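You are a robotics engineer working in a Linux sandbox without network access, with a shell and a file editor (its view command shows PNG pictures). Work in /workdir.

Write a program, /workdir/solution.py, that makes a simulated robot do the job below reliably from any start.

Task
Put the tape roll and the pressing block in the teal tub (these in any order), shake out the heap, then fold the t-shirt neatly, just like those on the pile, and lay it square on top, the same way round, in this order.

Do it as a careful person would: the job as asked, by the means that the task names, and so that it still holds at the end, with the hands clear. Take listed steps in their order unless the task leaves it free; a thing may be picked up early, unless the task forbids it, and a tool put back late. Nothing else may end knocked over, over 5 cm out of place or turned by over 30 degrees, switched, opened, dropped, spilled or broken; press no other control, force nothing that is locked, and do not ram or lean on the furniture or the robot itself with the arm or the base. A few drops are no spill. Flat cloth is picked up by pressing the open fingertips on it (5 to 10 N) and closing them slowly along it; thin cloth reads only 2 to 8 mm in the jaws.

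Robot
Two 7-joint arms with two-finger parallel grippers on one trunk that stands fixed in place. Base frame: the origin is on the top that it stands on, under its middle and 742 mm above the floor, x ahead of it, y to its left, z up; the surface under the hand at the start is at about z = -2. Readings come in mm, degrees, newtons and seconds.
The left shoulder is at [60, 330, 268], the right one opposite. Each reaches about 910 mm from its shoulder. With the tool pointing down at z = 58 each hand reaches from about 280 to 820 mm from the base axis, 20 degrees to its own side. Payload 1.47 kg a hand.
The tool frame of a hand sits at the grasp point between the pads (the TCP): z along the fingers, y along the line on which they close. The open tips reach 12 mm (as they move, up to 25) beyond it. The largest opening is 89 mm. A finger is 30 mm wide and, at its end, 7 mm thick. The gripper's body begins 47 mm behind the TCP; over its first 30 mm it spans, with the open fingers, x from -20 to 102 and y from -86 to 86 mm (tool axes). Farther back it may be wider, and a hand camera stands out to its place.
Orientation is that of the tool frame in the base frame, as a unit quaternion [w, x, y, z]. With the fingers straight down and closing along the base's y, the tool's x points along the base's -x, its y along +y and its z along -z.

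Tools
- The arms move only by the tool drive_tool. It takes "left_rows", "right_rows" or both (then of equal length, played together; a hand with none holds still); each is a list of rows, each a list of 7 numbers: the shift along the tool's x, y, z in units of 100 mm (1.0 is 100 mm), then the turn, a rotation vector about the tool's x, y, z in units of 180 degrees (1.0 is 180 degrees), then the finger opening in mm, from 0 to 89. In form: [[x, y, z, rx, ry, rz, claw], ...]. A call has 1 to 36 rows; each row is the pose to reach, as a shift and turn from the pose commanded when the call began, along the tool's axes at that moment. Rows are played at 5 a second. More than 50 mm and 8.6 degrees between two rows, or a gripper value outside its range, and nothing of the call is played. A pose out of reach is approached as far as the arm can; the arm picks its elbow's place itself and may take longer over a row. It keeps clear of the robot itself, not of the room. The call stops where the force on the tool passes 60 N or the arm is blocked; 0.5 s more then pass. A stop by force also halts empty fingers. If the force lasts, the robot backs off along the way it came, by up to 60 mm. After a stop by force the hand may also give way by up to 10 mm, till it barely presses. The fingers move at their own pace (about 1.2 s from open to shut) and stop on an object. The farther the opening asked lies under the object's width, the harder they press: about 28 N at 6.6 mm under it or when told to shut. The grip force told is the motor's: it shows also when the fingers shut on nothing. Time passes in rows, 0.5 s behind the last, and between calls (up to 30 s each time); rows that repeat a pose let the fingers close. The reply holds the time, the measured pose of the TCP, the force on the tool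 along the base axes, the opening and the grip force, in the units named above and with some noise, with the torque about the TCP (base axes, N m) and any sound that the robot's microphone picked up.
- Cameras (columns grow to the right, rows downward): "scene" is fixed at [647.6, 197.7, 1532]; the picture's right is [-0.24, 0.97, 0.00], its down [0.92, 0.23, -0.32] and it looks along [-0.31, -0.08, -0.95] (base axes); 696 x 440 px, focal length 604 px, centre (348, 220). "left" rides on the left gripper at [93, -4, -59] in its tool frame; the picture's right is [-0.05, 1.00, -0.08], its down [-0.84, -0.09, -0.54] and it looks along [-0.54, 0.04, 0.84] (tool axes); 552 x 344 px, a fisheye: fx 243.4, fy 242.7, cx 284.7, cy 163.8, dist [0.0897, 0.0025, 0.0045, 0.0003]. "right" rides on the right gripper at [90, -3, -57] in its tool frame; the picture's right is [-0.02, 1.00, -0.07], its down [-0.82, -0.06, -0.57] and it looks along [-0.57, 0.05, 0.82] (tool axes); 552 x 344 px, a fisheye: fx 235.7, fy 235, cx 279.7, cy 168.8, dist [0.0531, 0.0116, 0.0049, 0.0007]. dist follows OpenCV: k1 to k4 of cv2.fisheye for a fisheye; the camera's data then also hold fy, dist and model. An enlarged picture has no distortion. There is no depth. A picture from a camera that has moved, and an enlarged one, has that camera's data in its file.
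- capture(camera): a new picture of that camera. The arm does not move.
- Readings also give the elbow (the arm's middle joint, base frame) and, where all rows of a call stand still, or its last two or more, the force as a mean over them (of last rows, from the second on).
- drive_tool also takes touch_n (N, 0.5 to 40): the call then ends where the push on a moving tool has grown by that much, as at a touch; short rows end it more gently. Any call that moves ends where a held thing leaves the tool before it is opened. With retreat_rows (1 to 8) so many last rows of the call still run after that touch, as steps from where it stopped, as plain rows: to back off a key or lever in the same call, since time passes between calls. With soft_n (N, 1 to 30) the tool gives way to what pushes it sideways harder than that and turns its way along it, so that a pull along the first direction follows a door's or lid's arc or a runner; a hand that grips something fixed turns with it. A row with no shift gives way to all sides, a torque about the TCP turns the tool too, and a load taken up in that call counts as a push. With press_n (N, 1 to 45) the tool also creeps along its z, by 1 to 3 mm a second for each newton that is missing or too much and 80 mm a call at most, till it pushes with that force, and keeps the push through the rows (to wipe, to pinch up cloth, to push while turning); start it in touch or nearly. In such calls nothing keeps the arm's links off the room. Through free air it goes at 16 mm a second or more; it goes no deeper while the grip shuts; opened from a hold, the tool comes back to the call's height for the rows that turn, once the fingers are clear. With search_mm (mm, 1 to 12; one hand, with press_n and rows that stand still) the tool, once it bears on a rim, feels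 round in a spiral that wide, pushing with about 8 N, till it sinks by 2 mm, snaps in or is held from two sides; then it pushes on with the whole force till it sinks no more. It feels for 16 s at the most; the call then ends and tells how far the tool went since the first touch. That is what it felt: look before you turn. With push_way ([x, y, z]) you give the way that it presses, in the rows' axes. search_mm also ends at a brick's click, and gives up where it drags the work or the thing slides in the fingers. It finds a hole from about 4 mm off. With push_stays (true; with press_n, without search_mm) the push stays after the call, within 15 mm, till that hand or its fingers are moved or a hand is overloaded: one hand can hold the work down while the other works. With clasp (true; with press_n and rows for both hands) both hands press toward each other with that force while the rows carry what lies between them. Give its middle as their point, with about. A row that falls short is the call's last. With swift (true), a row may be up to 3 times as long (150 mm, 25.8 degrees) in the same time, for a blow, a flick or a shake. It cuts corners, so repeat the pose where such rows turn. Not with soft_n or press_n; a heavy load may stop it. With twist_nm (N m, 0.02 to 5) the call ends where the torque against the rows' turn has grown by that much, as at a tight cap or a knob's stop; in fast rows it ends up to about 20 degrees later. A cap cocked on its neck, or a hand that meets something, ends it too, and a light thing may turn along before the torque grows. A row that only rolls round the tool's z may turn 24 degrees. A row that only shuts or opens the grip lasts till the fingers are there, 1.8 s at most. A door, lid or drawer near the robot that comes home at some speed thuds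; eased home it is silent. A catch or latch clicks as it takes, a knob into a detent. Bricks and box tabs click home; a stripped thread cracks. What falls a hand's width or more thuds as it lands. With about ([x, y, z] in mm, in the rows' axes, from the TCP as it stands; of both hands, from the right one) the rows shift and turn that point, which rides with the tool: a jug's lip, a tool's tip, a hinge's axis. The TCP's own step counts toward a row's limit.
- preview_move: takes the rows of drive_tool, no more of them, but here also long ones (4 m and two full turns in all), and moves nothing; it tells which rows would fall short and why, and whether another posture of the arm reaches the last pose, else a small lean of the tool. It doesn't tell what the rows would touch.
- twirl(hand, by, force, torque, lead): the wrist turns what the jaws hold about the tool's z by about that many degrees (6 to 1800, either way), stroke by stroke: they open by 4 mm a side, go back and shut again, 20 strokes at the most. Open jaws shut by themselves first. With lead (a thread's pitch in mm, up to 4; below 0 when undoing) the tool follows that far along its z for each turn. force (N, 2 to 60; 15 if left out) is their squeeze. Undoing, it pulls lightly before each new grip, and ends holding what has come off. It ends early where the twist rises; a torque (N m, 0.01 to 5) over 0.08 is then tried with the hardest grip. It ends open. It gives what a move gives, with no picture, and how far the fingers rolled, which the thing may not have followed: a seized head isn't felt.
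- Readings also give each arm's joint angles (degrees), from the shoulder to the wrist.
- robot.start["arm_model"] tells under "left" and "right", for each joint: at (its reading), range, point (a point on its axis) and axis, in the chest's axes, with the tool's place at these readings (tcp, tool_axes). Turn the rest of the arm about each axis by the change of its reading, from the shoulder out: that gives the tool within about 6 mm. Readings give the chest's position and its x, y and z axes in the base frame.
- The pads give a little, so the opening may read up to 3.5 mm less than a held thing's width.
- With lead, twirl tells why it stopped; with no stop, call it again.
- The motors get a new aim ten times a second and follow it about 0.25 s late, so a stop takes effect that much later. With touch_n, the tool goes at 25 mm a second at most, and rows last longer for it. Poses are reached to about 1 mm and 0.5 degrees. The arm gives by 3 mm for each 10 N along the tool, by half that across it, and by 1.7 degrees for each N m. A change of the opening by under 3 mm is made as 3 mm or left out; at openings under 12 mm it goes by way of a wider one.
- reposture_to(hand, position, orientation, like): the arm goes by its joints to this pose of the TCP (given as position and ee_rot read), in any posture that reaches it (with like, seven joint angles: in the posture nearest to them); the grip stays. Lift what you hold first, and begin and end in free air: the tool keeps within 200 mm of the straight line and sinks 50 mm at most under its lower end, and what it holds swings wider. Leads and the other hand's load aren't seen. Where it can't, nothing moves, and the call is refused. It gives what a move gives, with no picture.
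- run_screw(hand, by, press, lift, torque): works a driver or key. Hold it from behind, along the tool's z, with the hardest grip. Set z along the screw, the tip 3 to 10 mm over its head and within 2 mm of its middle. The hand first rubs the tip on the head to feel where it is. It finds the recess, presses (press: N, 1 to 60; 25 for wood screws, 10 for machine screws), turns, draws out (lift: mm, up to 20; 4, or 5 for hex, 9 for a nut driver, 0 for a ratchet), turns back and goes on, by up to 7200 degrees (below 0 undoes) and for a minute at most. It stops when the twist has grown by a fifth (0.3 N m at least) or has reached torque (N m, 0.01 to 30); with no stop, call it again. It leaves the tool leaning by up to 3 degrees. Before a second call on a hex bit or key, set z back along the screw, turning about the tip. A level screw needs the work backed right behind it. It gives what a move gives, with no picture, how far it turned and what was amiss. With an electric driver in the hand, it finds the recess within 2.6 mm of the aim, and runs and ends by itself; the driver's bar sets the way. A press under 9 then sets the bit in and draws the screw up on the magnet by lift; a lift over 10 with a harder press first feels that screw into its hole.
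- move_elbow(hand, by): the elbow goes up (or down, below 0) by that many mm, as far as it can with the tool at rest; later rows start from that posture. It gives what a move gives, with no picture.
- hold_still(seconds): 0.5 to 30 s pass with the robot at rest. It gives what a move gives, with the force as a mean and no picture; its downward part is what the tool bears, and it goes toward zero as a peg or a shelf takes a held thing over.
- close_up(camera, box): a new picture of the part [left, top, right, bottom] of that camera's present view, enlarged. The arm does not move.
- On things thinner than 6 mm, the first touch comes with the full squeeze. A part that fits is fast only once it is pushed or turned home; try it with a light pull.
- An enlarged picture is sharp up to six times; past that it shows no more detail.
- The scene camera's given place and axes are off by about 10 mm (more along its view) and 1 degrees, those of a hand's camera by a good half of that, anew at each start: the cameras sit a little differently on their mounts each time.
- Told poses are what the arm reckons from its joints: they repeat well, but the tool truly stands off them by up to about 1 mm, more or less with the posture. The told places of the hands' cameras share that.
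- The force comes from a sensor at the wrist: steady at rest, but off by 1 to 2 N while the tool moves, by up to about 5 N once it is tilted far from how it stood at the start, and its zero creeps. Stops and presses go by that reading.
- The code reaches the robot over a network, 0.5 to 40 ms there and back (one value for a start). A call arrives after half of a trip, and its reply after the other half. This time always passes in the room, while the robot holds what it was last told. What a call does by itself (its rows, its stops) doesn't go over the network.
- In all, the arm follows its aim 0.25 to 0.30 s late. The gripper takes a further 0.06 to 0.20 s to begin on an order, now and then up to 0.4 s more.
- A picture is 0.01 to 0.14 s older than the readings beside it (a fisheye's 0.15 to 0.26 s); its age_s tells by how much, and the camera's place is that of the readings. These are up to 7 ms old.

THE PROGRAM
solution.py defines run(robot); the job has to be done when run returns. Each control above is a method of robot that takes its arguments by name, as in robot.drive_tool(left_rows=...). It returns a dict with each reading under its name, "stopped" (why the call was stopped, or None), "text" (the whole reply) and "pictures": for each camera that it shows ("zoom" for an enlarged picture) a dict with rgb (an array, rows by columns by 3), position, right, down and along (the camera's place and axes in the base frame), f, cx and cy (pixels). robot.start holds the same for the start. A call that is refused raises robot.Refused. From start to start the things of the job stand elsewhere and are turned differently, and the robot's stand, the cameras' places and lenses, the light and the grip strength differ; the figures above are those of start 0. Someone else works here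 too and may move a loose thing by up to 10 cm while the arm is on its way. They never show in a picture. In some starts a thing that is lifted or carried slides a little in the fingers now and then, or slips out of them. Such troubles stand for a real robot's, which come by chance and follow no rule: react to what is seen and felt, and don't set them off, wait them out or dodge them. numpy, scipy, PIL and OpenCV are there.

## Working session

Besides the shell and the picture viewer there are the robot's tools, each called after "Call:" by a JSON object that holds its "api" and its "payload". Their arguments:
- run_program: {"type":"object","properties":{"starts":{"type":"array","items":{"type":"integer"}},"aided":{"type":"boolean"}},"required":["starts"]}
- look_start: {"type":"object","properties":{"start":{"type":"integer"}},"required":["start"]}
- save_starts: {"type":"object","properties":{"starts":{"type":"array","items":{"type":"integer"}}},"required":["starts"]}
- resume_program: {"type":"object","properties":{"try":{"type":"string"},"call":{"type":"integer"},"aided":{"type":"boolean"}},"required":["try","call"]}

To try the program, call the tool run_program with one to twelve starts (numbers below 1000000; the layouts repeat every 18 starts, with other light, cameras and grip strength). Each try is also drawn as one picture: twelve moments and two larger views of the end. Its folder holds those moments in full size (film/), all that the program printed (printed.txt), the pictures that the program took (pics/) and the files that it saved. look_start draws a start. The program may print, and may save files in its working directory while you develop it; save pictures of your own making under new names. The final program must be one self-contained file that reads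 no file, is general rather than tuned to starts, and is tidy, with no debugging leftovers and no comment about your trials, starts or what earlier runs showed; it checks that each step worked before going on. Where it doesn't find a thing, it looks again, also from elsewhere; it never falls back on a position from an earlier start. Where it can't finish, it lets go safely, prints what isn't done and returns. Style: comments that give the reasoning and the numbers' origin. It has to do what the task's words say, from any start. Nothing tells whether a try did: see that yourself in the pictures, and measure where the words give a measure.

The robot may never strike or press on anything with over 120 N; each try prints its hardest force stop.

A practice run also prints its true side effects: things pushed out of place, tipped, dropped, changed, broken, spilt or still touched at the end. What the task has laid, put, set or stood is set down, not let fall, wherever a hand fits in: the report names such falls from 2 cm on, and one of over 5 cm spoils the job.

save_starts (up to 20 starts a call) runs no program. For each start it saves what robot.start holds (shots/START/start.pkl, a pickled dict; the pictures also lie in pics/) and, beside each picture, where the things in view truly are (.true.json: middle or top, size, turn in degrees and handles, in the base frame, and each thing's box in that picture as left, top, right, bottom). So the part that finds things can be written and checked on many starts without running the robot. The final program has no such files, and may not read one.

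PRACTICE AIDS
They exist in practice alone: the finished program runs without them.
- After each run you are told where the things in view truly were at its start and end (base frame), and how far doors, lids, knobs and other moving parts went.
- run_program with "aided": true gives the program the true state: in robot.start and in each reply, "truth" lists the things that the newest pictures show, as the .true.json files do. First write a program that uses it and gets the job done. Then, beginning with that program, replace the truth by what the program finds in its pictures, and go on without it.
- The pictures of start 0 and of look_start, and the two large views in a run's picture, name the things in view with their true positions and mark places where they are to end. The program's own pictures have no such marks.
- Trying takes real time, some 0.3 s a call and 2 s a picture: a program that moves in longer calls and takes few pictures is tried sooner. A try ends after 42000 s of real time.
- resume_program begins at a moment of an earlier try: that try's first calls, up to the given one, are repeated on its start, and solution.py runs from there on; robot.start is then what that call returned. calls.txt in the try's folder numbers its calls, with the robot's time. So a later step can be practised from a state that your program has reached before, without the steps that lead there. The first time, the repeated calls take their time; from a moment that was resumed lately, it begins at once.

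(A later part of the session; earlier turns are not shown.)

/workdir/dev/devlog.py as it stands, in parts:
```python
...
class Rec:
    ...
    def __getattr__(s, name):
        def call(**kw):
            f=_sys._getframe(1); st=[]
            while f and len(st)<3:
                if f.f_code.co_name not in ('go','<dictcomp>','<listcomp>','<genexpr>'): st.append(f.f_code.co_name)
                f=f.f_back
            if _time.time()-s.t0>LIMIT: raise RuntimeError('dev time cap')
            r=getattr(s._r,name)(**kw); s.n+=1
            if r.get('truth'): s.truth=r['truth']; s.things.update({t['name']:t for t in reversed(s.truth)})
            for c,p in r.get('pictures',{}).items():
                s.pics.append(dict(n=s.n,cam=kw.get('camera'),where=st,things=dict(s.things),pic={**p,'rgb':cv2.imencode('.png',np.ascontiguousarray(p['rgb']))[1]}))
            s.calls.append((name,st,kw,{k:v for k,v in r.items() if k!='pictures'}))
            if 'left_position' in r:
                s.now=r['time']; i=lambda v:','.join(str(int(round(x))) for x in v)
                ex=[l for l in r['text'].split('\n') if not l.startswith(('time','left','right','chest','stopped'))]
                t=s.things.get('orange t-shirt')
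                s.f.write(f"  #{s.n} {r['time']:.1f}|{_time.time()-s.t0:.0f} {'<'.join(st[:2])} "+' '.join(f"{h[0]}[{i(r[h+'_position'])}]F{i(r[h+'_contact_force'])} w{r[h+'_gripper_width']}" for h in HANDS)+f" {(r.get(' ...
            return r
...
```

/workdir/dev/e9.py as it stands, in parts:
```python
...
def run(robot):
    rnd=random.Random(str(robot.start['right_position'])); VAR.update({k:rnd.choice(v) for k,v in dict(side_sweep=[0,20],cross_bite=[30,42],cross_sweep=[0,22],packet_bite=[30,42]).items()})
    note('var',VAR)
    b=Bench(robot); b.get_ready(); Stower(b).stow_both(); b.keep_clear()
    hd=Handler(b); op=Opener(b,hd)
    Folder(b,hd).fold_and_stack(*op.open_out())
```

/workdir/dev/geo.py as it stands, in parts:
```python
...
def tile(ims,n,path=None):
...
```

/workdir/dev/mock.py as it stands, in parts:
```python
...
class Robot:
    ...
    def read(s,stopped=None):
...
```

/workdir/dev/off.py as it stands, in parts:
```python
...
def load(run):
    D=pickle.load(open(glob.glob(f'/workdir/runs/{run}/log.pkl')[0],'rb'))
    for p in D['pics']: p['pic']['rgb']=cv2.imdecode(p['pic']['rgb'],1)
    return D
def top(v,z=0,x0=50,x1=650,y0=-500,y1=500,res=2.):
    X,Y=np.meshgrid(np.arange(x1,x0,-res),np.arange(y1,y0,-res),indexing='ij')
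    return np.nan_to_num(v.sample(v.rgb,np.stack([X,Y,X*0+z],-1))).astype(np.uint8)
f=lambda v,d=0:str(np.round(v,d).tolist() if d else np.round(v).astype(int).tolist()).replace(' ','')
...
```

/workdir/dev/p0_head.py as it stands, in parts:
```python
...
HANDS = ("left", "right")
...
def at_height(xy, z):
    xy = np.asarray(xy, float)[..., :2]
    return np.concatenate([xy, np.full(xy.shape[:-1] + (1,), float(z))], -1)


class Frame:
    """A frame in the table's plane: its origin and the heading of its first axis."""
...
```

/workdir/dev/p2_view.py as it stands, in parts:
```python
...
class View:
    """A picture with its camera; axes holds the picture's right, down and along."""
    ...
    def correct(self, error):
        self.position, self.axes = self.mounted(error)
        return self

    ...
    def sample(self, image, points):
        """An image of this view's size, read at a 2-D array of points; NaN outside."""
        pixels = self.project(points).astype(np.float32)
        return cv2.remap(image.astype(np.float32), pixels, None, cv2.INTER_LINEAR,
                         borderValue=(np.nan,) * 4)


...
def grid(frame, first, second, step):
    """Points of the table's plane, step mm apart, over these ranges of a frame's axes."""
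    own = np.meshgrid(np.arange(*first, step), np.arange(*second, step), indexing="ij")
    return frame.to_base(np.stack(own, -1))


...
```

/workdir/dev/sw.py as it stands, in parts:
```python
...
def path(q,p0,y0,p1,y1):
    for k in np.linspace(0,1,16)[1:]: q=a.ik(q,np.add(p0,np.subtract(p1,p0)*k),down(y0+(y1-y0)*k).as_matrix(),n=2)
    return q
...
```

```bash
cd /workdir/runs; for s in 18 21 22 24 25; do echo "== $s"; grep '^\*' 013_start$s/log.txt | grep -E 'var|STAGE|TROUBLE|spread|lowest|stretch|pile|gap|NOWAY' | grep -v objection | cut -c3-170; done
```

```text
== 18
#0 var {'side_sweep': 20, 'cross_bite': 30, 'cross_sweep': 0, 'packet_bite': 30}
#76 gap [532.1, -85.5] [148.1, -319.3] place [110.0, 0.0] -12.0
#82 STAGE 4 None False False
#115 stretch 386.0
#122 lowest [487.7, 59.9] [-50.0, 143.6]
#130 stretch 515.9
#137 lowest [495.9, -190.6] [-32.0, -106.4]
#145 stretch 494.8
#160 spread [464.4, -66.4] 181.3 298.6 [320.5, 318.9] 1.5 1.5 [9.9, 11.6, -1.0, -5.2]
#160 STAGE 0 (array([457., -65.]), 184, 318) False True
#175 spread [100.4, 3.7] -13.0 440.1 [321.5, 320.8] 1.5 0.3 [37.5, 20.7, 15.0, 32.7]
#175 STAGE 1 (array([103.,   7.]), -14, 318) True True
#189 spread [352.6, 73.9] 264.9 288.6 [314.5, 312.2] 11.1 4.1 [-6.8, -0.8, 23.8, 16.0]
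#189 STAGE 2 (array([353.,  82.]), 267, 304) False True
#204 spread [110.2, 2.3] -9.3 438.5 [319.1, 321.0] 1.2 0.6 [33.3, 17.9, 16.5, 33.3]
#204 STAGE 3 (array([111.,  -3.]), -10, 307) True False
#209 pile [374.3, 286.8] -171.7 [204.0, 179.0]
#228 STAGE first [95.9, -8.2, 1.9]
#241 STAGE strip [92.0, 16.9, 1.6] [-96.5, 19.6, 2.7] 436.8 [188.5, 185.6]
== 21
#0 var {'side_sweep': 20, 'cross_bite': 30, 'cross_sweep': 22, 'packet_bite': 42}
#73 gap [597.4, -110.6] [103.2, -324.8] place [140.0, -10.0] -16.0
#79 STAGE 4 None False False
#114 stretch 477.3
#118 lowest [543.3, -44.4] [-58.0, 62.8]
#126 stretch 411.6
#144 spread [557.5, -105.2] 179.3 320.9 [312.1, 310.6] 1.0 1.1 [10.6, 6.7, 4.5, -47.6]
#144 STAGE 0 (array([ 552., -107.]), 176, 304) False False
#159 spread [133.5, -8.6] -17.2 440.5 [320.4, 322.4] 1.7 0.9 [30.5, 15.2, 21.0, 36.7]
#159 STAGE 1 (array([138.,  -7.]), -17, 311) True False
#164 pile [372.2, 233.0] -88.6 [180.6, 156.7]
#183 STAGE first [85.3, -3.8, 2.8]
#196 STAGE strip [88.0, 21.9, 1.3] [-85.1, 25.6, 2.6] 435.0 [173.1, 169.1]
#205 pile [377.9, 214.7] -93.0 [180.1, 164.9]
#211 STAGE packet [195.8, 4.7] -42.5 [93.7, -30.5, 1.0] [-67.2, -188.0, 19.5] 299.6
#211 NOWAY arms too close at [array([254.,  52.,  37., 228.]), array([ 179.,  -80.,   37., -132.])] a wrist can't turn that far
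== 22
#0 var {'side_sweep': 0, 'cross_bite': 30, 'cross_sweep': 22, 'packet_bite': 42}
#96 gap [567.8, -115.0] [96.5, -326.7] place [120.0, -10.0] -8.0
#102 STAGE 4 None False False
#137 stretch 499.3
#141 lowest [539.8, -228.5] [-22.0, -114.9]
#149 stretch 476.0
#164 spread [494.9, -133.6] 171.9 307.2 [307.1, 327.0] 1.0 41.6 [4.6, -0.1, 9.0, 10.6]
#164 STAGE 0 (array([ 489., -124.]), 178, 304) False False
#179 spread [112.1, -10.6] -7.9 437.7 [315.3, 318.5] 4.6 0.8 [37.3, 20.6, 14.5, 30.0]
#179 STAGE 1 (array([115.,  -6.]), -10, 314) True True
#193 spread [390.4, 57.8] 263.4 299.3 [319.6, 307.9] 7.2 4.5 [-5.5, -3.0, 19.9, 16.5]
#193 STAGE 2 (array([387.,  59.]), 266, 300) False False
#208 spread [118.7, -5.7] -8.4 434.9 [314.0, 317.7] 6.6 0.9 [29.3, 13.1, 16.5, 34.4]
#208 STAGE 3 (array([121., -10.]), -7, 309) True False
#213 pile [322.7, 227.1] 89.0 [308.6, 186.5]
#232 STAGE first [101.9, 2.5, 1.3]
#245 STAGE strip [103.4, 0.5, 2.1] [-96.2, 5.2, 3.7] 433.0 [199.6, 194.6]
#254 pile [341.9, 250.4] -158.6 [209.2, 180.0]
#260 STAGE packet [191.1, -17.0] -8.1 [99.4, 2.4, 1.5] [-110.0, 5.4, 2.5] 205.1
#260 NOWAY a wrist can't turn that far arms too close at [array([371.,  44., 255., 254.]), array([ 346., -103.,  255., -106.])]
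== 24
#0 var {'side_sweep': 0, 'cross_bite': 30, 'cross_sweep': 22, 'packet_bite': 42}
#96 gap [598.3, -109.3] [116.6, -335.9] place [140.0, 0.0] -12.0
#102 STAGE 4 None False False
#137 stretch 511.8
#144 lowest [541.4, 9.2] [-66.0, 113.7]
#152 stretch 485.6
#167 spread [524.9, -99.7] 176.4 311.2 [323.1, 322.7] 2.0 1.0 [9.0, 4.4, -0.2, -4.8]
#167 STAGE 0 (array([ 518., -103.]), 173, 316) False False
#182 spread [138.1, 3.3] -12.3 441.9 [319.9, 314.6] 1.3 0.9 [38.0, 19.4, 21.6, 35.2]
#182 STAGE 1 (array([139.,  -1.]), -13, 311) True False
#187 pile [454.3, 274.2] -166.1 [206.0, 180.0]
#206 STAGE first [104.8, -15.2, 2.6]
#219 STAGE strip [104.1, -9.2, 3.2] [-99.6, 12.8, 2.3] 436.8 [203.7, 179.7]
#228 pile [454.3, 274.2] -166.1 [206.0, 180.0]
#234 STAGE packet [202.9, 0.7] -12.1 [113.6, -6.9, 1.7] [-94.0, -0.1, 1.9] 212.1
#234 NOWAY arms too close at [array([414., 181., 218., 104.]), array([ 375.,  333.,  218., -256.])] a wrist can't turn that far
== 25
#0 var {'side_sweep': 0, 'cross_bite': 30, 'cross_sweep': 22, 'packet_bite': 30}
#73 gap [549.7, -80.9] [146.6, -308.4] place [120.0, -10.0] -4.0
#79 STAGE 4 None False False
#112 stretch 420.9
#116 lowest [504.1, -173.2] [-44.0, -93.1]
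#124 stretch 440.9
#136 spread [482.8, -28.3] 182.9 278.0 [315.6, 317.4] 1.6 1.3 [-2.2, 6.7, -0.7, -9.7]
#136 STAGE 0 (array([476., -27.]), 186, 306) False False
#151 spread [122.6, -14.9] -2.9 437.1 [312.3, 319.6] 1.4 1.0 [32.6, 16.0, 17.4, 32.7]
#151 STAGE 1 (array([127., -15.]), -4, 312) True True
#165 spread [364.4, 93.3] 269.4 297.5 [316.2, 317.1] 1.7 1.6 [-1.6, 0.1, 2.9, 2.6]
#165 STAGE 2 (array([363.,  89.]), 270, 308) False False
#180 spread [111.4, -7.1] -4.8 437.4 [317.1, 319.8] 1.1 1.3 [30.7, 15.4, 14.4, 31.1]
#180 STAGE 3 (array([111.,  -7.]), -5, 311) True False
#185 pile [296.6, 278.1] -171.5 [186.4, 178.6]
#204 STAGE first [96.4, 4.1, 2.2]
#217 STAGE strip [96.7, 7.6, 2.4] [-91.5, 12.6, 3.3] 435.9 [188.2, 182.7]
#226 pile [296.6, 277.2] -172.2 [187.0, 178.0]
#232 STAGE packet [202.4, -6.5] -3.8 [94.4, 5.8, 1.0] [-89.5, -5.5, 1.1] 211.1
#232 NOWAY arms too close at [array([216.,  64.,  43., 266.]), array([205., -78.,  43., -94.])] a wrist can't turn that far
```

```bash
cd /workdir/dev; cat >> off.py <<'EOF'
import re
def notes(run,key): return [l for l in open(f'/workdir/runs/{run}/log.txt') if l.startswith('*') and key in l]
def nums(l): return [float(x) for x in re.findall(r'-?\d+\.?\d*',l)]
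def pic_at(D,n): return [p for p in D['pics'] if p['n']<=n][-1]
def label(im,t):
    im=np.ascontiguousarray(im); cv2.putText(im,str(t),(3,13),0,0.45,(255,255,0),1); return im
def both(D,n,z=0,x0=60,x1=620,y0=-270,y1=270,res=2.):
    P=[p for p in D['pics'] if p['n']<=n][-2:]; a,b=[top(View(p['pic']),z,x0,x1,y0,y1,res) for p in P]
    return np.where((a.sum(-1)>0)[...,None],a,b)
EOF
python3 - <<'EOF'
exec(open('/workdir/dev/off.py').read())
ims=[];im2=[]
for s in (18,21,22,24,25,26,27,30,31):
    r=f'013_start{s}'; D=load(r)
    for key,out,kw in (('STAGE strip',ims,dict(x0=70,x1=610,y0=-190,y1=150,res=1.3)),('STAGE packet',im2,dict(x0=140,x1=480,y0=-230,y1=150,res=1.0))):
        l=notes(r,key)
        if l: out.append(label(both(D,int(nums(l[0])[0]),8,**kw),f"{s} {f(nums(notes(r,'var')[0])[1:])}"))
tile(ims,4,'/tmp/a.png'); tile(im2,3,'/tmp/b.png')
EOF
```

```text
(no output)
```

View /tmp/a.png

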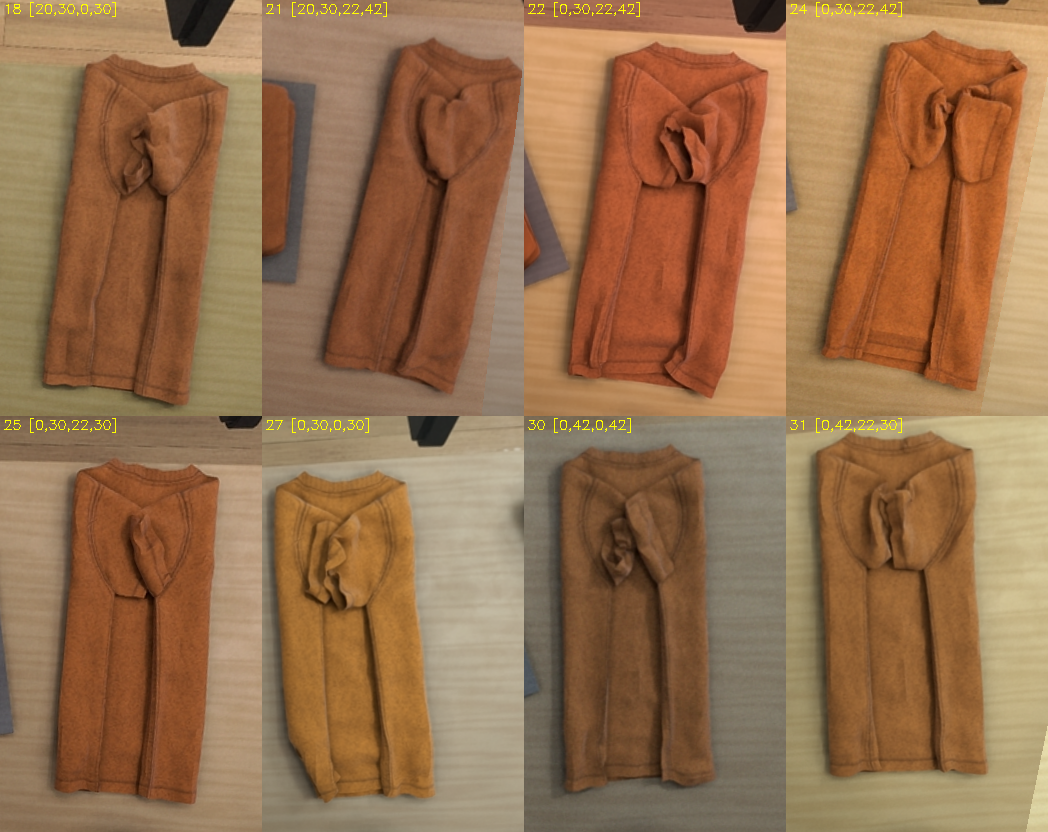

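View /tmp/b.png

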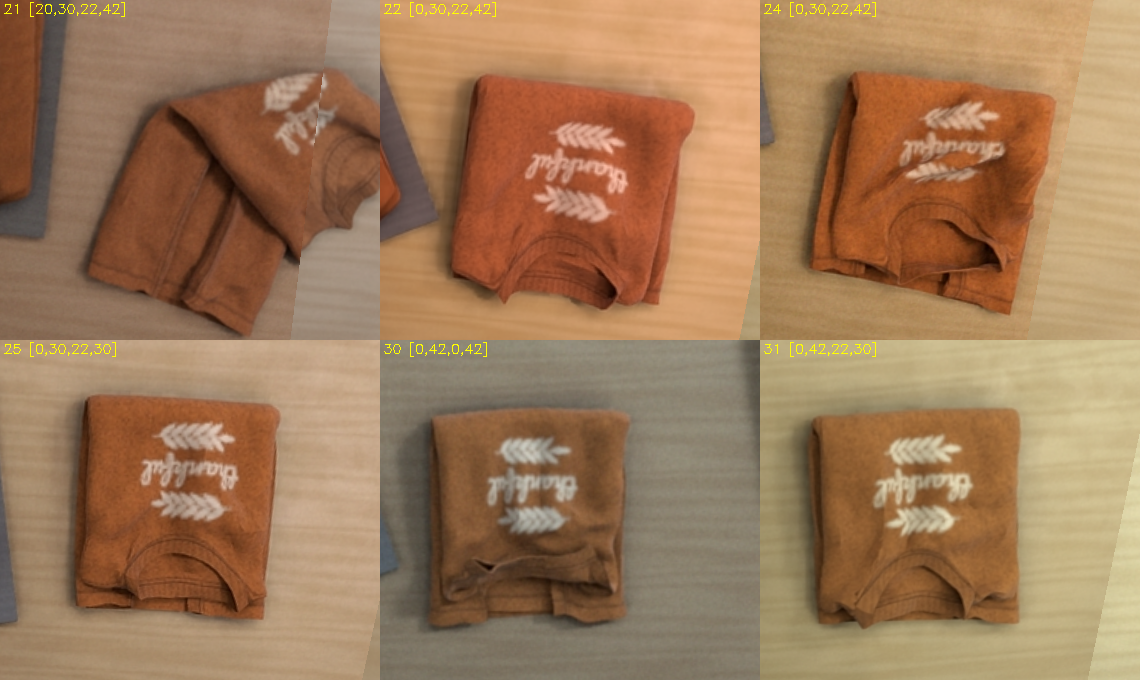

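```bash
cd /workdir/runs; c(){ grep -v objection 013_start$1/log.txt | awk -v a=$2 -v b=$3 '{n=$1=="*"?$2:$1; sub("#","",n); if(n+0>=a&&n+0<=b)print}' | sed 's/drive<//; s/|[0-9]*//; s/  */ /g' | cut -c1-${4:-200}; }; echo 21; c 21 199 203; echo 27; c 27 242 246; echo 25; c 25 219 224; echo 32; c 32 80 100 110; echo 28; grep -B3 -A1 'held thing' 013_start28/log.txt | sed 's/drive<//; s/|[0-9]*//; s/  */ /g' | cut -c1-260;  echo 20; grep -B4 'TROUBLE' 013_start20/log.txt | sed 's/drive<//; s/|[0-9]*//; s/  */ /g' | cut -c1-200
```

```text
21
 #199 415.4 take_posture<pinch l[456,190,254]F-1,1,0 w88.9 r[455,-190,254]F0,0,1 w88.9 T 147,-16,7 143,12,6 456,-126,11 495,-56,11 n549,-112,-7 o0.5 h21
 #200 418.1 pinch l[552,-43,29]F0,1,0 w39.8 r[523,-170,29]F0,0,0 w40.2 T 147,-16,7 143,12,6 456,-126,10 495,-56,11 n549,-112,-7 o0.5 h21
 #201 420.9 pinch l[534,-39,21]F0,0,4 w4.7 r[506,-165,21]F2,0,5 w3.1 T 148,-16,7 143,12,6 458,-127,10 495,-55,11 n539,-105,1 o0.48 h21
* #201 pinch {'left': 4.7, 'right': 3.1}
 #202 426.3 carry l[258,30,35]F0,0,3 w4.3 r[223,-98,35]F0,0,1 w2.7 T 205,-26,8 202,3,5 291,-88,11 330,-116,2 n254,-36,16 o0.26 h30
 #203 428.3 release l[224,39,84]F-1,1,0 w28.5 r[190,-89,85]F1,0,0 w26.9 T 198,-23,8 196,6,5 273,-91,22 313,-121,4 n221,-36,50 o0.26 h83
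27
 #242 544.6 take_posture<pinch l[416,190,254]F0,0,0 w88.7 r[417,-190,254]F0,0,-1 w88.7 T 116,-21,12 125,50,24 476,57,12 437,39,27 n532,37,-2 o0.52 h31
 #243 547.0 pinch l[518,115,33]F0,0,0 w40.5 r[529,-28,34]F0,0,0 w39.6 T 116,-21,12 125,50,24 477,57,12 437,39,27 n532,37,-2 o0.52 h31
 #244 549.2 pinch l[500,113,25]F2,0,5 w4.8 r[510,-30,25]F0,-1,6 w0.0 T 116,-21,13 127,48,25 477,57,12 437,38,28 n527,39,6 o0.51 h31
* #244 pinch {'left': 4.8, 'right': 0.0}
* #244 CRASH Traceback (most recent call last):
25
 #219 494.3 take_posture<pinch l[402,189,254]F0,0,0 w88.8 r[401,-190,254]F0,0,0 w88.8 T 109,-30,13 118,34,16 453,-60,11 464,-19,30 n536,-42,-1 o0.54 h34
 #220 500.4 take_posture<pinch l[402,189,254]F0,0,0 w88.8 r[401,-190,254]F0,0,0 w88.8 T 109,-30,13 118,34,16 453,-60,11 464,-19,30 n536,-42,-1 o0.54 h34
 #221 502.9 pinch l[526,43,34]F0,0,0 w40.3 r[519,-103,35]F0,0,0 w39.7 T 109,-30,13 118,34,16 453,-60,11 464,-19,30 n536,-42,-1 o0.54 h34
 #222 505.1 pinch l[507,42,27]F1,0,5 w4.0 r[502,-101,27]F1,0,5 w3.1 T 110,-30,13 119,34,16 453,-62,11 465,-21,30 n519,-40,13 o0.52 h34
* #222 pinch {'left': 4.0, 'right': 3.1}
 #223 510.7 carry l[249,62,41]F0,0,1 w4.0 r[236,-85,40]F0,0,1 w2.1 T 200,-39,11 208,31,15 299,-46,20 316,-88,5 n257,-23,26 o0.28 h35
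 #224 512.6 release l[216,64,90]F0,0,0 w27.9 r[202,-83,91]F0,0,0 w26.0 T 201,-39,11 208,31,15 300,-46,20 316,-88,5 n217,-23,9 o0.29 h33
32
 #80 140.2 reach l[354,190,254]F0,0,0 w88.9 r[354,-190,254]F0,0,0 w88.9 T 175,-54,-3 257,-62,-3 223,-103,49 18
 #81 145.8 take_posture<pinch l[354,190,254]F0,0,0 w88.9 r[354,-190,254]F0,0,0 w88.9 T 175,-54,-3 257,-62,-3 2
 #82 152.3 take_posture<pinch l[354,190,254]F0,0,0 w88.9 r[354,-190,254]F0,0,0 w88.9 T 175,-54,-3 257,-62,-3 2
 #83 155.1 pinch l[334,340,249]F0,0,0 w88.9 r[356,-55,44]F0,0,0 w51.8 T 175,-54,-3 257,-62,-3 224,-103,51 188,
 #84 157.2 pinch l[334,340,249]F0,0,0 w88.9 r[332,-44,32]F0,0,0 w0.7 T 175,-54,-3 257,-62,-3 229,-102,52 188,3
* #84 pinch {'right': 0.7}
* #84 TROUBLE there is no cloth in the jaws
 #85 159.0 put_down l[334,340,249]F0,0,0 w88.9 r[332,-44,32]F0,0,0 w25.9 T 175,-54,-3 254,-60,-3 224,-100,52 1
 #86 161.3 reach l[354,190,254]F0,0,0 w88.9 r[355,-190,254]F0,0,0 w25.9 T 175,-54,-3 254,-60,-3 224,-100,51 18
 #87 162.3 reach l[354,190,254]F0,0,0 w88.9 r[355,-190,254]F0,0,0 w25.9 T 175,-54,-3 254,-60,-3 224,-100,51 18
 #88 167.9 take_posture<travel l[355,190,254]F0,0,0 w88.9 r[355,-190,254]F0,0,0 w25.9 T 175,-54,-3 254,-60,-3 
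 #89 174.4 take_posture<travel l[355,190,254]F0,0,0 w88.9 r[354,-190,254]F0,0,0 w25.9 T 175,-54,-3 254,-60,-3 
 #90 176.0 reach l[324,150,429]F0,0,0 w88.9 r[324,-151,430]F1,1,0 w88.9 T 175,-54,-3 254,-60,-3 224,-100,51 18
* #92 cloth 27220 16
* #92 STAGE 0 None False False
* #92 plan 1 {'right': -292}
 #93 177.7 reach l[354,190,254]F0,0,0 w88.9 r[354,-190,254]F0,0,0 w88.9 T 175,-54,-3 254,-60,-3 224,-100,51 18
 #94 183.3 take_posture<pinch l[354,190,254]F0,0,0 w88.9 r[354,-190,254]F0,0,0 w88.9 T 175,-54,-3 254,-60,-3 2
 #95 189.7 take_posture<pinch l[354,190,254]F0,-1,0 w88.9 r[354,-190,254]F0,0,0 w88.9 T 175,-54,-3 254,-60,-3 
 #96 192.5 pinch l[333,340,249]F0,0,0 w88.9 r[352,-48,44]F0,0,0 w51.8 T 175,-54,-3 254,-60,-3 224,-100,51 184,
 #97 194.7 pinch l[333,340,249]F0,0,0 w88.9 r[328,-38,36]F0,0,0 w0.0 T 175,-54,-3 254,-60,-3 224,-100,51 184,3
* #97 pinch {'right': 0.0}
* #97 TROUBLE there is no cloth in the jaws
 #98 196.2 put_down l[333,340,249]F0,0,0 w88.9 r[328,-38,36]F0,0,0 w24.8 T 175,-55,-3 254,-60,-3 223,-99,51 18
 #99 198.6 reach l[354,190,254]F0,0,0 w88.9 r[354,-190,254]F0,0,0 w24.8 T 175,-54,-3 254,-60,-3 224,-99,51 184
 #100 199.6 reach l[354,190,254]F0,0,0 w88.9 r[354,-190,254]F0,0,0 w24.8 T 175,-54,-3 254,-60,-3 224,-99,51 18
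28
 #114 207.1 pinch l[170,110,59]F0,0,0 w4.0 r[429,-98,23]F2,-1,6 w4.4 T 222,-63,11 169,108,42 320,12,-4 426,-106,3 n394,-110,14 o0.38 h53
* #114 pinch {'right': 4.4}
 #115 209.9 carry l[377,60,389]F0,0,0 w4.0 r[342,-272,385]F0,0,0 w2.9 T 305,-132,208 377,59,372 425,-166,131 343,-280,366 n315,-246,307 o0.27 h383
 #116 214.7 stretch l[388,158,390]F0,0,0 w0.0 r[331,-370,384]F0,0,0 w2.9 stopped in row 20 (left hand): the held thing left the tool; the commanded pose is now the measured one T 264,-294,34 351,-114,3 349,-234,-3 333,-378,365 n383,-327,141 o0.15 h372
* #116 TROUBLE stopped in row 20 (left hand): the held thing left the tool; the commanded pose is now the measured one
 #117 216.5 put_down l[388,158,389]F0,0,0 w24.9 r[332,-370,384]F0,0,0 w2.9 T 264,-294,34 350,-113,2 349,-235,-3 333,-378,365 n379,-330,140 o0.16 h372
--
 #156 301.3 pinch l[376,-161,24]F3,0,6 w4.4 r[170,-110,60]F0,0,1 w4.0 T 230,-92,26 196,-150,5 375,-163,7 381,-254,1 n388,-58,8 o0.34 h59
* #156 pinch {'left': 4.4}
 #157 305.2 carry l[371,25,383]F1,0,-1 w4.0 r[347,-236,388]F0,0,0 w4.0 T 361,-324,269 404,-196,274 370,23,366 383,-114,-4 n403,34,186 o0.18 h379
 #158 309.6 stretch l[379,123,381]F0,0,0 w0.0 r[338,-333,391]F0,0,0 w3.5 stopped in row 20 (left hand): the held thing left the tool; the commanded pose is now the measured one T 363,-363,260 364,-335,254 395,-246,-4 337,-281,3 n325,-230,1 o0.12 h382
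* #158 TROUBLE stopped in row 20 (left hand): the held thing left the tool; the commanded pose is now the measured one
 #159 311.4 put_down l[379,123,381]F0,0,-1 w24.9 r[338,-333,391]F0,1,0 w3.5 T 369,-374,260 363,-331,253 395,-246,-4 337,-280,3 n325,-230,2 o0.12 h382
20
* #127 plan 1 {'left': 277}
 #128 227.6 pinch l[381,-14,28]F0,0,0 w41.9 r[294,-207,105]F0,1,0 w2.8 T 392,-12,-3 275,143,48 313,129,33 297,-225,88 n361,-76,4 o0.27 h91
 #129 229.8 pinch l[361,-18,26]F1,0,5 w0.0 r[294,-207,105]F0,1,0 w2.8 T 392,-12,-3 268,146,46 312,130,28 297,-225,88 n363,-77,3 o0.27 h91
* #129 pinch {'left': 0.0}
* #129 TROUBLE there is no cloth in the jaws
```

```bash
cd /workdir/dev; python3 - <<'EOF'
exec(open('/workdir/dev/off.py').read())
ims=[]
for s in (18,21,22,24,25,26,27,30,31):
    r=f'013_start{s}'; D=load(r); last=None; out=[]
    for i,(name,st,kw,rep) in enumerate(D['calls']):
        for t in rep.get('truth') or []:
            if t['name']=='shirt board':
                c=np.array(t['centre'] if 'centre' in t else t['middle'])
                if last is not None and np.linalg.norm(c-last)>3: out.append((i+1,st[:3],f(c-last)))
                last=c
    print(s,out,[ (f([v for v in nums(l)[1:]],1)) for l in notes(r,'pinch')])
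    l=notes(r,' pile [')[0]; p=pic_at(D,int(nums(l)[0])); c=nums(l)[1:3]
    ims.append(label(top(View(p['pic']),43,c[0]-170,c[0]+170,c[1]-170,c[1]+170,1.3),s))
tile(ims,5,'/tmp/a.png')
EOF
```

```text
18 [] ['[4.8]', '[3.2]', '[3.2]', '[3.5]', '[3.2]', '[4.5,3.2]', '[3.5,4.8]', '[4.5,3.2]', '[3.2,4.5]', '[2.9,4.5]', '[3.5,4.5]']
21 [(175, ['drive', 'pinch', 'fold_side'], '[2,-21,0]')] ['[5.9]', '[2.7]', '[3.1]', '[3.1]', '[3.5,3.5]', '[3.1,3.5]', '[3.5,3.5]', '[4.7,3.1]']
22 [(224, ['drive', 'pinch', 'fold_side'], '[-3,-11,0]')] ['[5.3]', '[3.6]', '[3.1]', '[3.1]', '[3.6,3.9]', '[3.6,3.1]', '[3.9,3.1]', '[2.8,2.5]', '[2.8,2.8]', '[4.8,3.9]']
24 [] ['[2.0]', '[2.9]', '[3.6]', '[4.0]', '[2.9,3.6]', '[2.9,3.6]', '[2.9,4.4]', '[4.4,1.6]']
25 [] ['[4.0]', '[3.6]', '[2.1]', '[2.3]', '[3.1,3.1]', '[4.0,3.1]', '[4.4,4.4]', '[2.7,3.1]', '[4.0,4.0]', '[4.0,3.1]']
26 [(244, ['drive', 'pinch', 'fold_side'], '[0,-25,0]')] ['[3.2]', '[4.8]', '[5.3]', '[2.3]', '[3.2]', '[3.7]', '[3.2,2.8]', '[3.2,3.7]', '[3.7,3.7]', '[3.2,3.2]', '[2.8,4.4]']
27 [] ['[4.1]', '[2.7]', '[3.2]', '[2.7]', '[4.1,4.1]', '[4.1,3.6]', '[3.6,4.1]', '[3.2,4.1]', '[3.2,3.6]', '[4.8,0.0]']
30 [(204, ['drive', 'pinch', 'fold_side'], '[3,-26,0]')] ['[2.3]', '[4.0]', '[3.1]', '[3.6]', '[4.0,4.0]', '[3.6,3.1]', '[3.6,3.6]', '[2.3,3.1]', '[2.7,4.0]', '[4.4,6.1]']
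31 [] ['[3.2]', '[1.9]', '[2.9]', '[3.5]', '[3.8,3.8]', '[3.2,3.5]', '[3.2,3.2]', '[4.5,6.1]']
```

View /tmp/a.png

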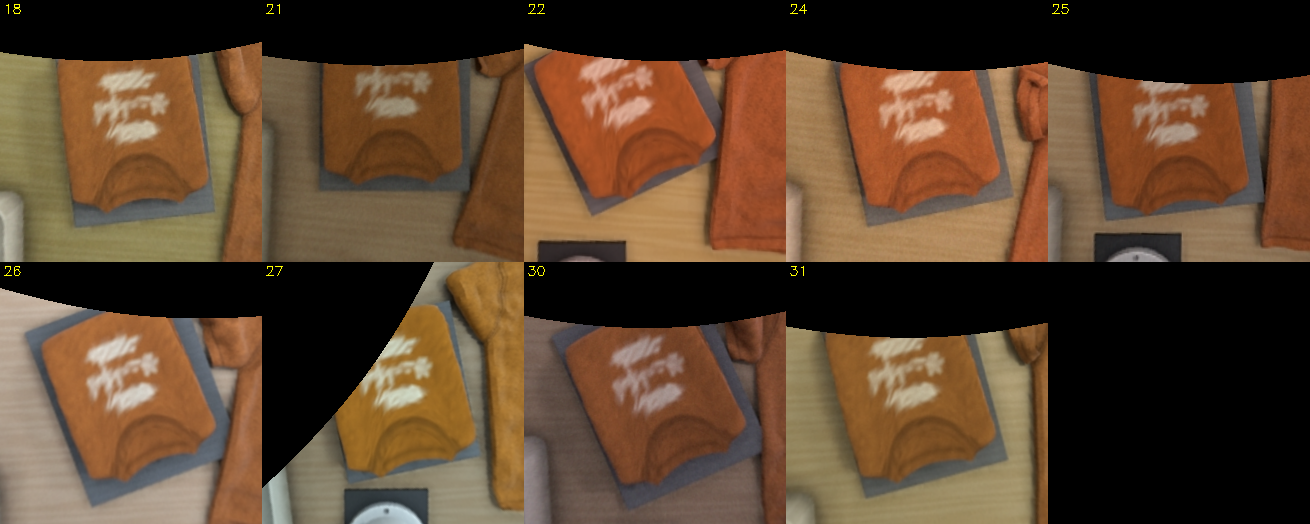

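```bash
cd /workdir/dev; python3 - <<'EOF'
exec(open('/workdir/dev/off.py').read())
import collections
ims=[]
for s in (18,21,22,24,25,26,27,28,30,31):
    r=f'013_start{s}'; D=load(r)
    print(s,[(round(np.linalg.norm(np.subtract(rep['left_position'],rep['right_position']))),rep['left_contact_force'][1],rep['right_contact_force'][1],(rep['stopped'] or '')[15:17]) for n,st,kw,rep in D['calls'] if 'stretch' in st], 'grip',max(rep.get('left_grasp_force',0) for n,st,kw,rep in D['calls']))
    if s in (21,24,25,27,30,31):
        l=[l for l in notes(r,'STAGE') if 'True False' in l]; a=both(D,int(nums(l[0])[0]),4,330,600,-340,270,1.4); l=notes(r,'STAGE first'); b=both(D,int(nums(l[0])[0]),4,330,600,-160,130,1.4)
        ims.append(label(np.hstack([a,b]),s))
tile(ims,2,'/tmp/a.png')
T=collections.Counter(); S=collections.Counter(); last=(0,0)
for l in open('/workdir/runs/013_start25/log.txt'):
    m=re.match(r'  #\d+ ([\d.]+)\|(\d+) (\S+)',l)
    if m: a,b=float(m[1]),float(m[2]); S[m[3]]+=a-last[0]; T[m[3]]+=b-last[1]; last=(a,b)
print([(k,round(S[k]),round(v)) for k,v in T.most_common(9)])
D=load('013_start25'); print([rep['stopped'] for n,st,kw,rep in D['calls'] if 'stretch' in st][0])
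EOF
```

```text
18 [(386, -2.4, 2.2, '14'), (516, -2.3, 1.8, '18'), (495, -2.3, 2.0, '18')] grip 27.4
21 [(477, -1.8, 2.4, '13'), (412, -1.7, 1.8, '15')] grip 22.6
22 [(499, -2.1, 2.4, '18'), (476, -3.2, 3.7, '16')] grip 28.3
24 [(512, -2.1, 2.6, '13'), (486, -2.4, 2.8, '20')] grip 28.6
25 [(421, -2.5, 2.6, '13'), (441, -2.3, 2.6, '16')] grip 28.3
26 [(433, -2.6, 2.9, '18'), (362, -2.6, 2.7, '12'), (522, -2.7, 2.9, '17'), (483, -2.3, 2.7, '17')] grip 28.3
27 [(502, -2.4, 2.4, '16'), (416, -2.4, 2.6, '15')] grip 27.8
28 [(531, 0.1, 0.3, '20'), (458, 0.1, 0.5, '20')] grip 22.8
30 [(526, -3.1, 2.8, '16'), (511, -2.6, 2.9, '19')] grip 28.5
31 [(528, -2.1, 2.0, ''), (504, -2.5, 2.5, '23')] grip 20.4
[('drive<carry', 83, 2268), ('drive<pinch', 50, 895), ('drive<release', 16, 357), ('drive<reach', 84, 341), ('drive<shake', 10, 261), ('drive<stretch', 7, 167), ('take_posture<travel', 139, 120), ('drive<let_go', 3, 78), ('take_posture<pinch', 70, 59)]
stopped in row 13 (left hand): the force on the tool changed by as much as was asked; the commanded pose now lies on the row's line, as far along as the tool got
```

View /tmp/a.png

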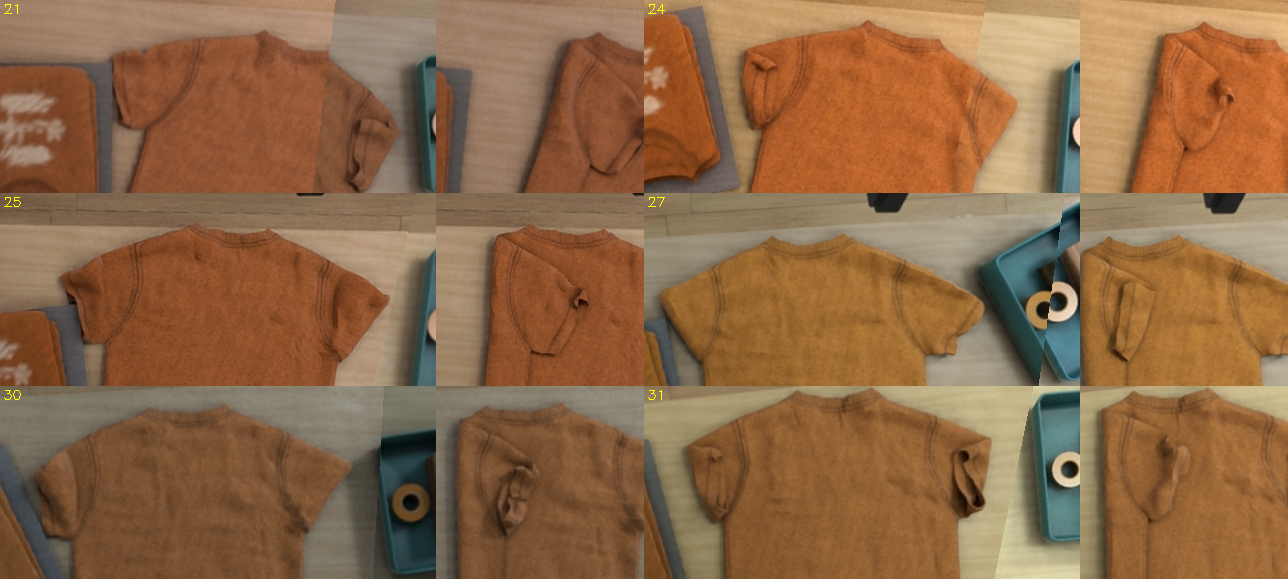

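```bash
cd /workdir/dev; python3 - <<'EOF'
exec(open('/workdir/dev/off.py').read())
D=load('013_start25'); T=D['pics'][-1]['things']
for k in ('orange t-shirt','folded orange t-shirt','shirt board'): print({a:b for a,b in T[k].items() if a not in('box','name')})
for s in (22,24,30,31):
    t=load(f'013_start{s}')['pics'][-1]['things']['orange t-shirt']; print(s,t['top_z'],t.get('size'),notes(f'013_start{s}','level')[0][:20])
EOF
cd ../runs; grep -v objection 013_start25/log.txt | sed -n '/STAGE 4/,/STAGE 3/p' | grep -v '^\*' | grep -v take_post| awk '{split($2,a,"|"); printf "%s %s %.1f/%d; ", $1, substr($3,7,5), a[1]-p, a[2]-q; p=a[1]; q=a[2]}' | cut -c1-1800
```

```text
{'centre': [315.0, -18.0, 9.0], 'corners': [[413.0, 74.0, 10.0], [207.0, 82.0, 10.0], [194.0, -103.0, 8.0], [405.0, -110.0, 7.0]], 'top_z': 33.0, 'own_corners': [[201.0, -39.0, 11.0], [208.0, 31.0, 15.0], [300.0, -46.0, 20.0], [316.0, -88.0, 5.0]], 'lies_open': 0.29, 'neck': [217.0, -23.0, 9.0]}
{'centre': [305.0, 280.0, 35.0], 'corners': [[428.0, 229.0, 36.0], [408.0, 367.0, 35.0], [204.0, 360.0, 41.0], [230.0, 176.0, 42.0]], 'top_z': 45.0}
{'centre': [301.0, 274.0, 1.0], 'size': [236.0, 250.0, 8.0], 'yaw': 97.0, 'tilt': 0, 'foot_top_z': [-3.0, 5.0]}
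22 34.0 None * #21 level -3.7 [0.
24 59.0 None * #21 level -0.1 [-0
30 51.0 None * #21 level -3.2 [-0
31 37.0 None * #21 level -1.9 [0.
#80 reach 139.4/148; #83 pinch 14.8/47; #84 pinch 2.1/63; #85 carry 3.4/82; #87 shake 3.7/91; #88 carry 4.6/133; #89 reach 1.9/62; #91 carry 1.8/50; #93 carry 0.9/31; #95 carry 2.2/72; #97 pinch 2.1/52; #98 pinch 2.1/54; #99 let_g 1.6/39; #100 reach 2.8/64; #101 carry 3.3/69; #103 shake 2.5/41; #104 carry 5.2/101; #105 reach 3.2/69; #107 carry 1.7/38; #109 pinch 2.2/52; #110 pinch 2.2/84; #111 carry 3.5/115; #112 stret 3.1/77; #113 shake 1.6/47; #114 carry 4.4/123; #117 carry 2.0/60; #118 let_g 1.6/39; #119 reach 1.9/39; #121 pinch 2.1/45; #122 pinch 2.1/48; #123 carry 3.2/79; #124 stret 3.8/90; #125 shake 1.5/51; #126 carry 4.4/143; #129 carry 1.9/62; #130 relea 2.0/52; #131 reach 2.7/10; #134 reach 13.4/12; #137 reach 2.5/4; #140 pinch 14.8/19; #141 pinch 2.1/55; #142 carry 2.6/65; #143 shake 1.5/32; #144 carry 6.0/137; #145 relea 2.6/43; #146 reach 2.8/3; #149 reach 13.6/12; #152 reach 1.8/4; #155 pinch 11.3/16; #156 pinch 2.1/59; #157 carry 7.8/210; #158 carry 1.6/49; #159 relea 3.1/54; #160 reach 2.6/3; #163 reach 10.0/9; #166 reach 1.9/4; #169 pinch 11.5/19; #170 pinch 2.1/58; #171 carry 3.4/94; #172 shake 1.5/35; #173 carry 5.9/150; #174 relea 2.4/57; #175 reach 2.6/7; #178 reach 10.2/10; 
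```

```bash
cd /workdir/dev; python3 - <<'EOF'
exec(open('/workdir/dev/off.py').read())
import json
for s in sorted(int(os.path.basename(d)) for d in glob.glob('/workdir/shots/*')):
    T={}
    for fn in glob.glob(f'/workdir/shots/{s}/pics/*.true.json'):
        for t in json.load(open(fn))['things']: T[t['name']]=t
    b=T.get('shirt board'); print(s,s%18,b and f(b['size'][:2]+b['centre'][:2]+[b['yaw']]),end='; ')
print()
for s in (18,20,21,22,24,25,26,27,28,30,31,32):
    D=pickle.load(open(f'/workdir/runs/013_start{s}/log.pkl','rb')); b=[t for t in D['start']['truth'] if t['name']=='shirt board'][0]; print(s,s%18,f(b['size'][:2]+b['centre'][:2]+[b['yaw']]),end='; ')
EOF
```

```text
0 0 [207,275,372,283,97]; 1 1 [206,250,400,284,168]; 2 2 [211,275,310,344,97]; 3 3 [221,259,392,228,90]; 4 4 [236,242,340,259,115]; 5 5 [208,276,387,234,16]; 6 6 [209,243,450,268,103]; 7 7 [236,250,301,274,97]; 8 8 [236,276,397,275,111]; 9 9 [206,241,290,310,102]; 10 10 [210,273,300,199,73]; 11 11 [227,254,383,230,91]; 12 12 [226,280,342,311,114]; 13 13 [211,262,367,341,105]; 14 14 [220,279,309,270,105]; 15 15 [210,271,292,364,104]; 16 16 [212,254,269,326,91]; 17 17 [236,252,415,286,90]; 36 0 [207,275,372,283,97]; 37 1 [206,250,400,284,168]; 38 2 [211,275,310,344,97]; 39 3 [221,259,392,228,90]; 40 4 [236,242,340,259,115]; 41 5 [208,276,387,234,16]; 42 6 [209,243,450,268,103]; 43 7 [236,250,301,274,97]; 44 8 [236,276,397,275,111]; 45 9 [206,241,290,310,102]; 46 10 [210,273,300,199,73]; 47 11 [227,254,383,230,91]; 48 12 [226,280,342,311,114]; 49 13 [211,262,367,341,105]; 50 14 [220,279,309,270,105]; 51 15 [210,271,292,364,104]; 54 0 [207,275,372,283,97]; 55 1 [206,250,400,284,168]; 72 0 [207,275,372,283,97]; 73 1 [206,250,400,284,168]; 
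18 0 [207,275,372,283,97]; 20 2 [220,260,363,297,97]; 21 3 [221,259,392,228,90]; 22 4 [236,242,340,259,115]; 24 6 [220,260,450,268,102]; 25 7 [236,250,301,274,97]; 26 8 [236,276,397,275,111]; 27 9 [206,241,290,310,102]; 28 10 [210,273,300,199,73]; 30 12 [226,280,342,311,114]; 31 13 [211,262,367,341,105]; 32 14 [220,279,309,270,105]; 
```

```bash
cd /workdir/dev; cat >> p2_view.py <<'EOF'
def relief(views, plane, heights):
    """For a plane's 1 mm grid, the height at which two views match best; NaN where none does."""
    greys, matches = [view.log.mean(-1) for view in views], []

    def blur(image, size=7):
        return cv2.GaussianBlur(image, (0, 0), size)

    for z in heights:
        a, b = (view.sample(grey, at_height(plane, z)) for view, grey in zip(views, greys))
        a, b = blur(a, 1) - blur(a, 4), blur(b, 1) - blur(b, 4)
        matches.append(np.nan_to_num(blur(a * b) / np.sqrt(blur(a * a) * blur(b * b) + 1e-12)))
    return np.where(np.max(matches, 0) > 0.7, heights[np.argmax(matches, 0)], np.nan)


EOF
cat >> off.py <<'EOF'
def mounts(run):
    v=np.array(nums(notes(run,'calib')[0])[-12:]).reshape(2,6)*[4,4,5,.01,.01,.01]; return dict(zip(HANDS,v))
def heat(h,lo,hi):
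    im=cv2.applyColorMap(np.clip((np.nan_to_num(h)-lo)/(hi-lo)*255,0,255).astype(np.uint8),cv2.COLORMAP_JET)[...,::-1].copy(); im[np.isnan(h)]=0; return im
EOF
python3 - <<'EOF'
exec(open('/workdir/dev/off.py').read())
ims=[]
for s in (22,24,25,30,31):
    r=f'013_start{s}'; D=load(r); n=nums(notes(r,'STAGE packet')[0]); M=mounts(r); lv=nums(notes(r,'level')[0])[1]
    V=[View(p['pic']).correct(M[p['cam']]) for p in D['pics'][-2:]]; F=Frame(n[1:3],n[3]); plane=grid(F,(-20,240),(-125,125),1)
    t=time.time(); h=relief(V,plane,lv+np.arange(-4,70,2.))-lv; inner=h[30:220,45:205]
    print(s,round(time.time()-t,1),V[0].rgb.shape,np.isfinite(inner).mean().round(2),f(np.nanpercentile(inner,[5,50,90,98])))
    ims.append(label(heat(h,0,60)[::-1,::-1],s))
tile(ims,5,'/tmp/a.png')
EOF
```

```text
22 0.3 (552, 552, 3) 0.75 [12,24,34,38]
24 0.3 (552, 552, 3) 0.51 [10,22,42,52]
25 0.3 (552, 552, 3) 0.55 [14,22,38,40]
30 0.3 (552, 552, 3) 0.81 [12,26,32,46]
31 0.3 (552, 552, 3) 0.67 [24,36,40,44]
```

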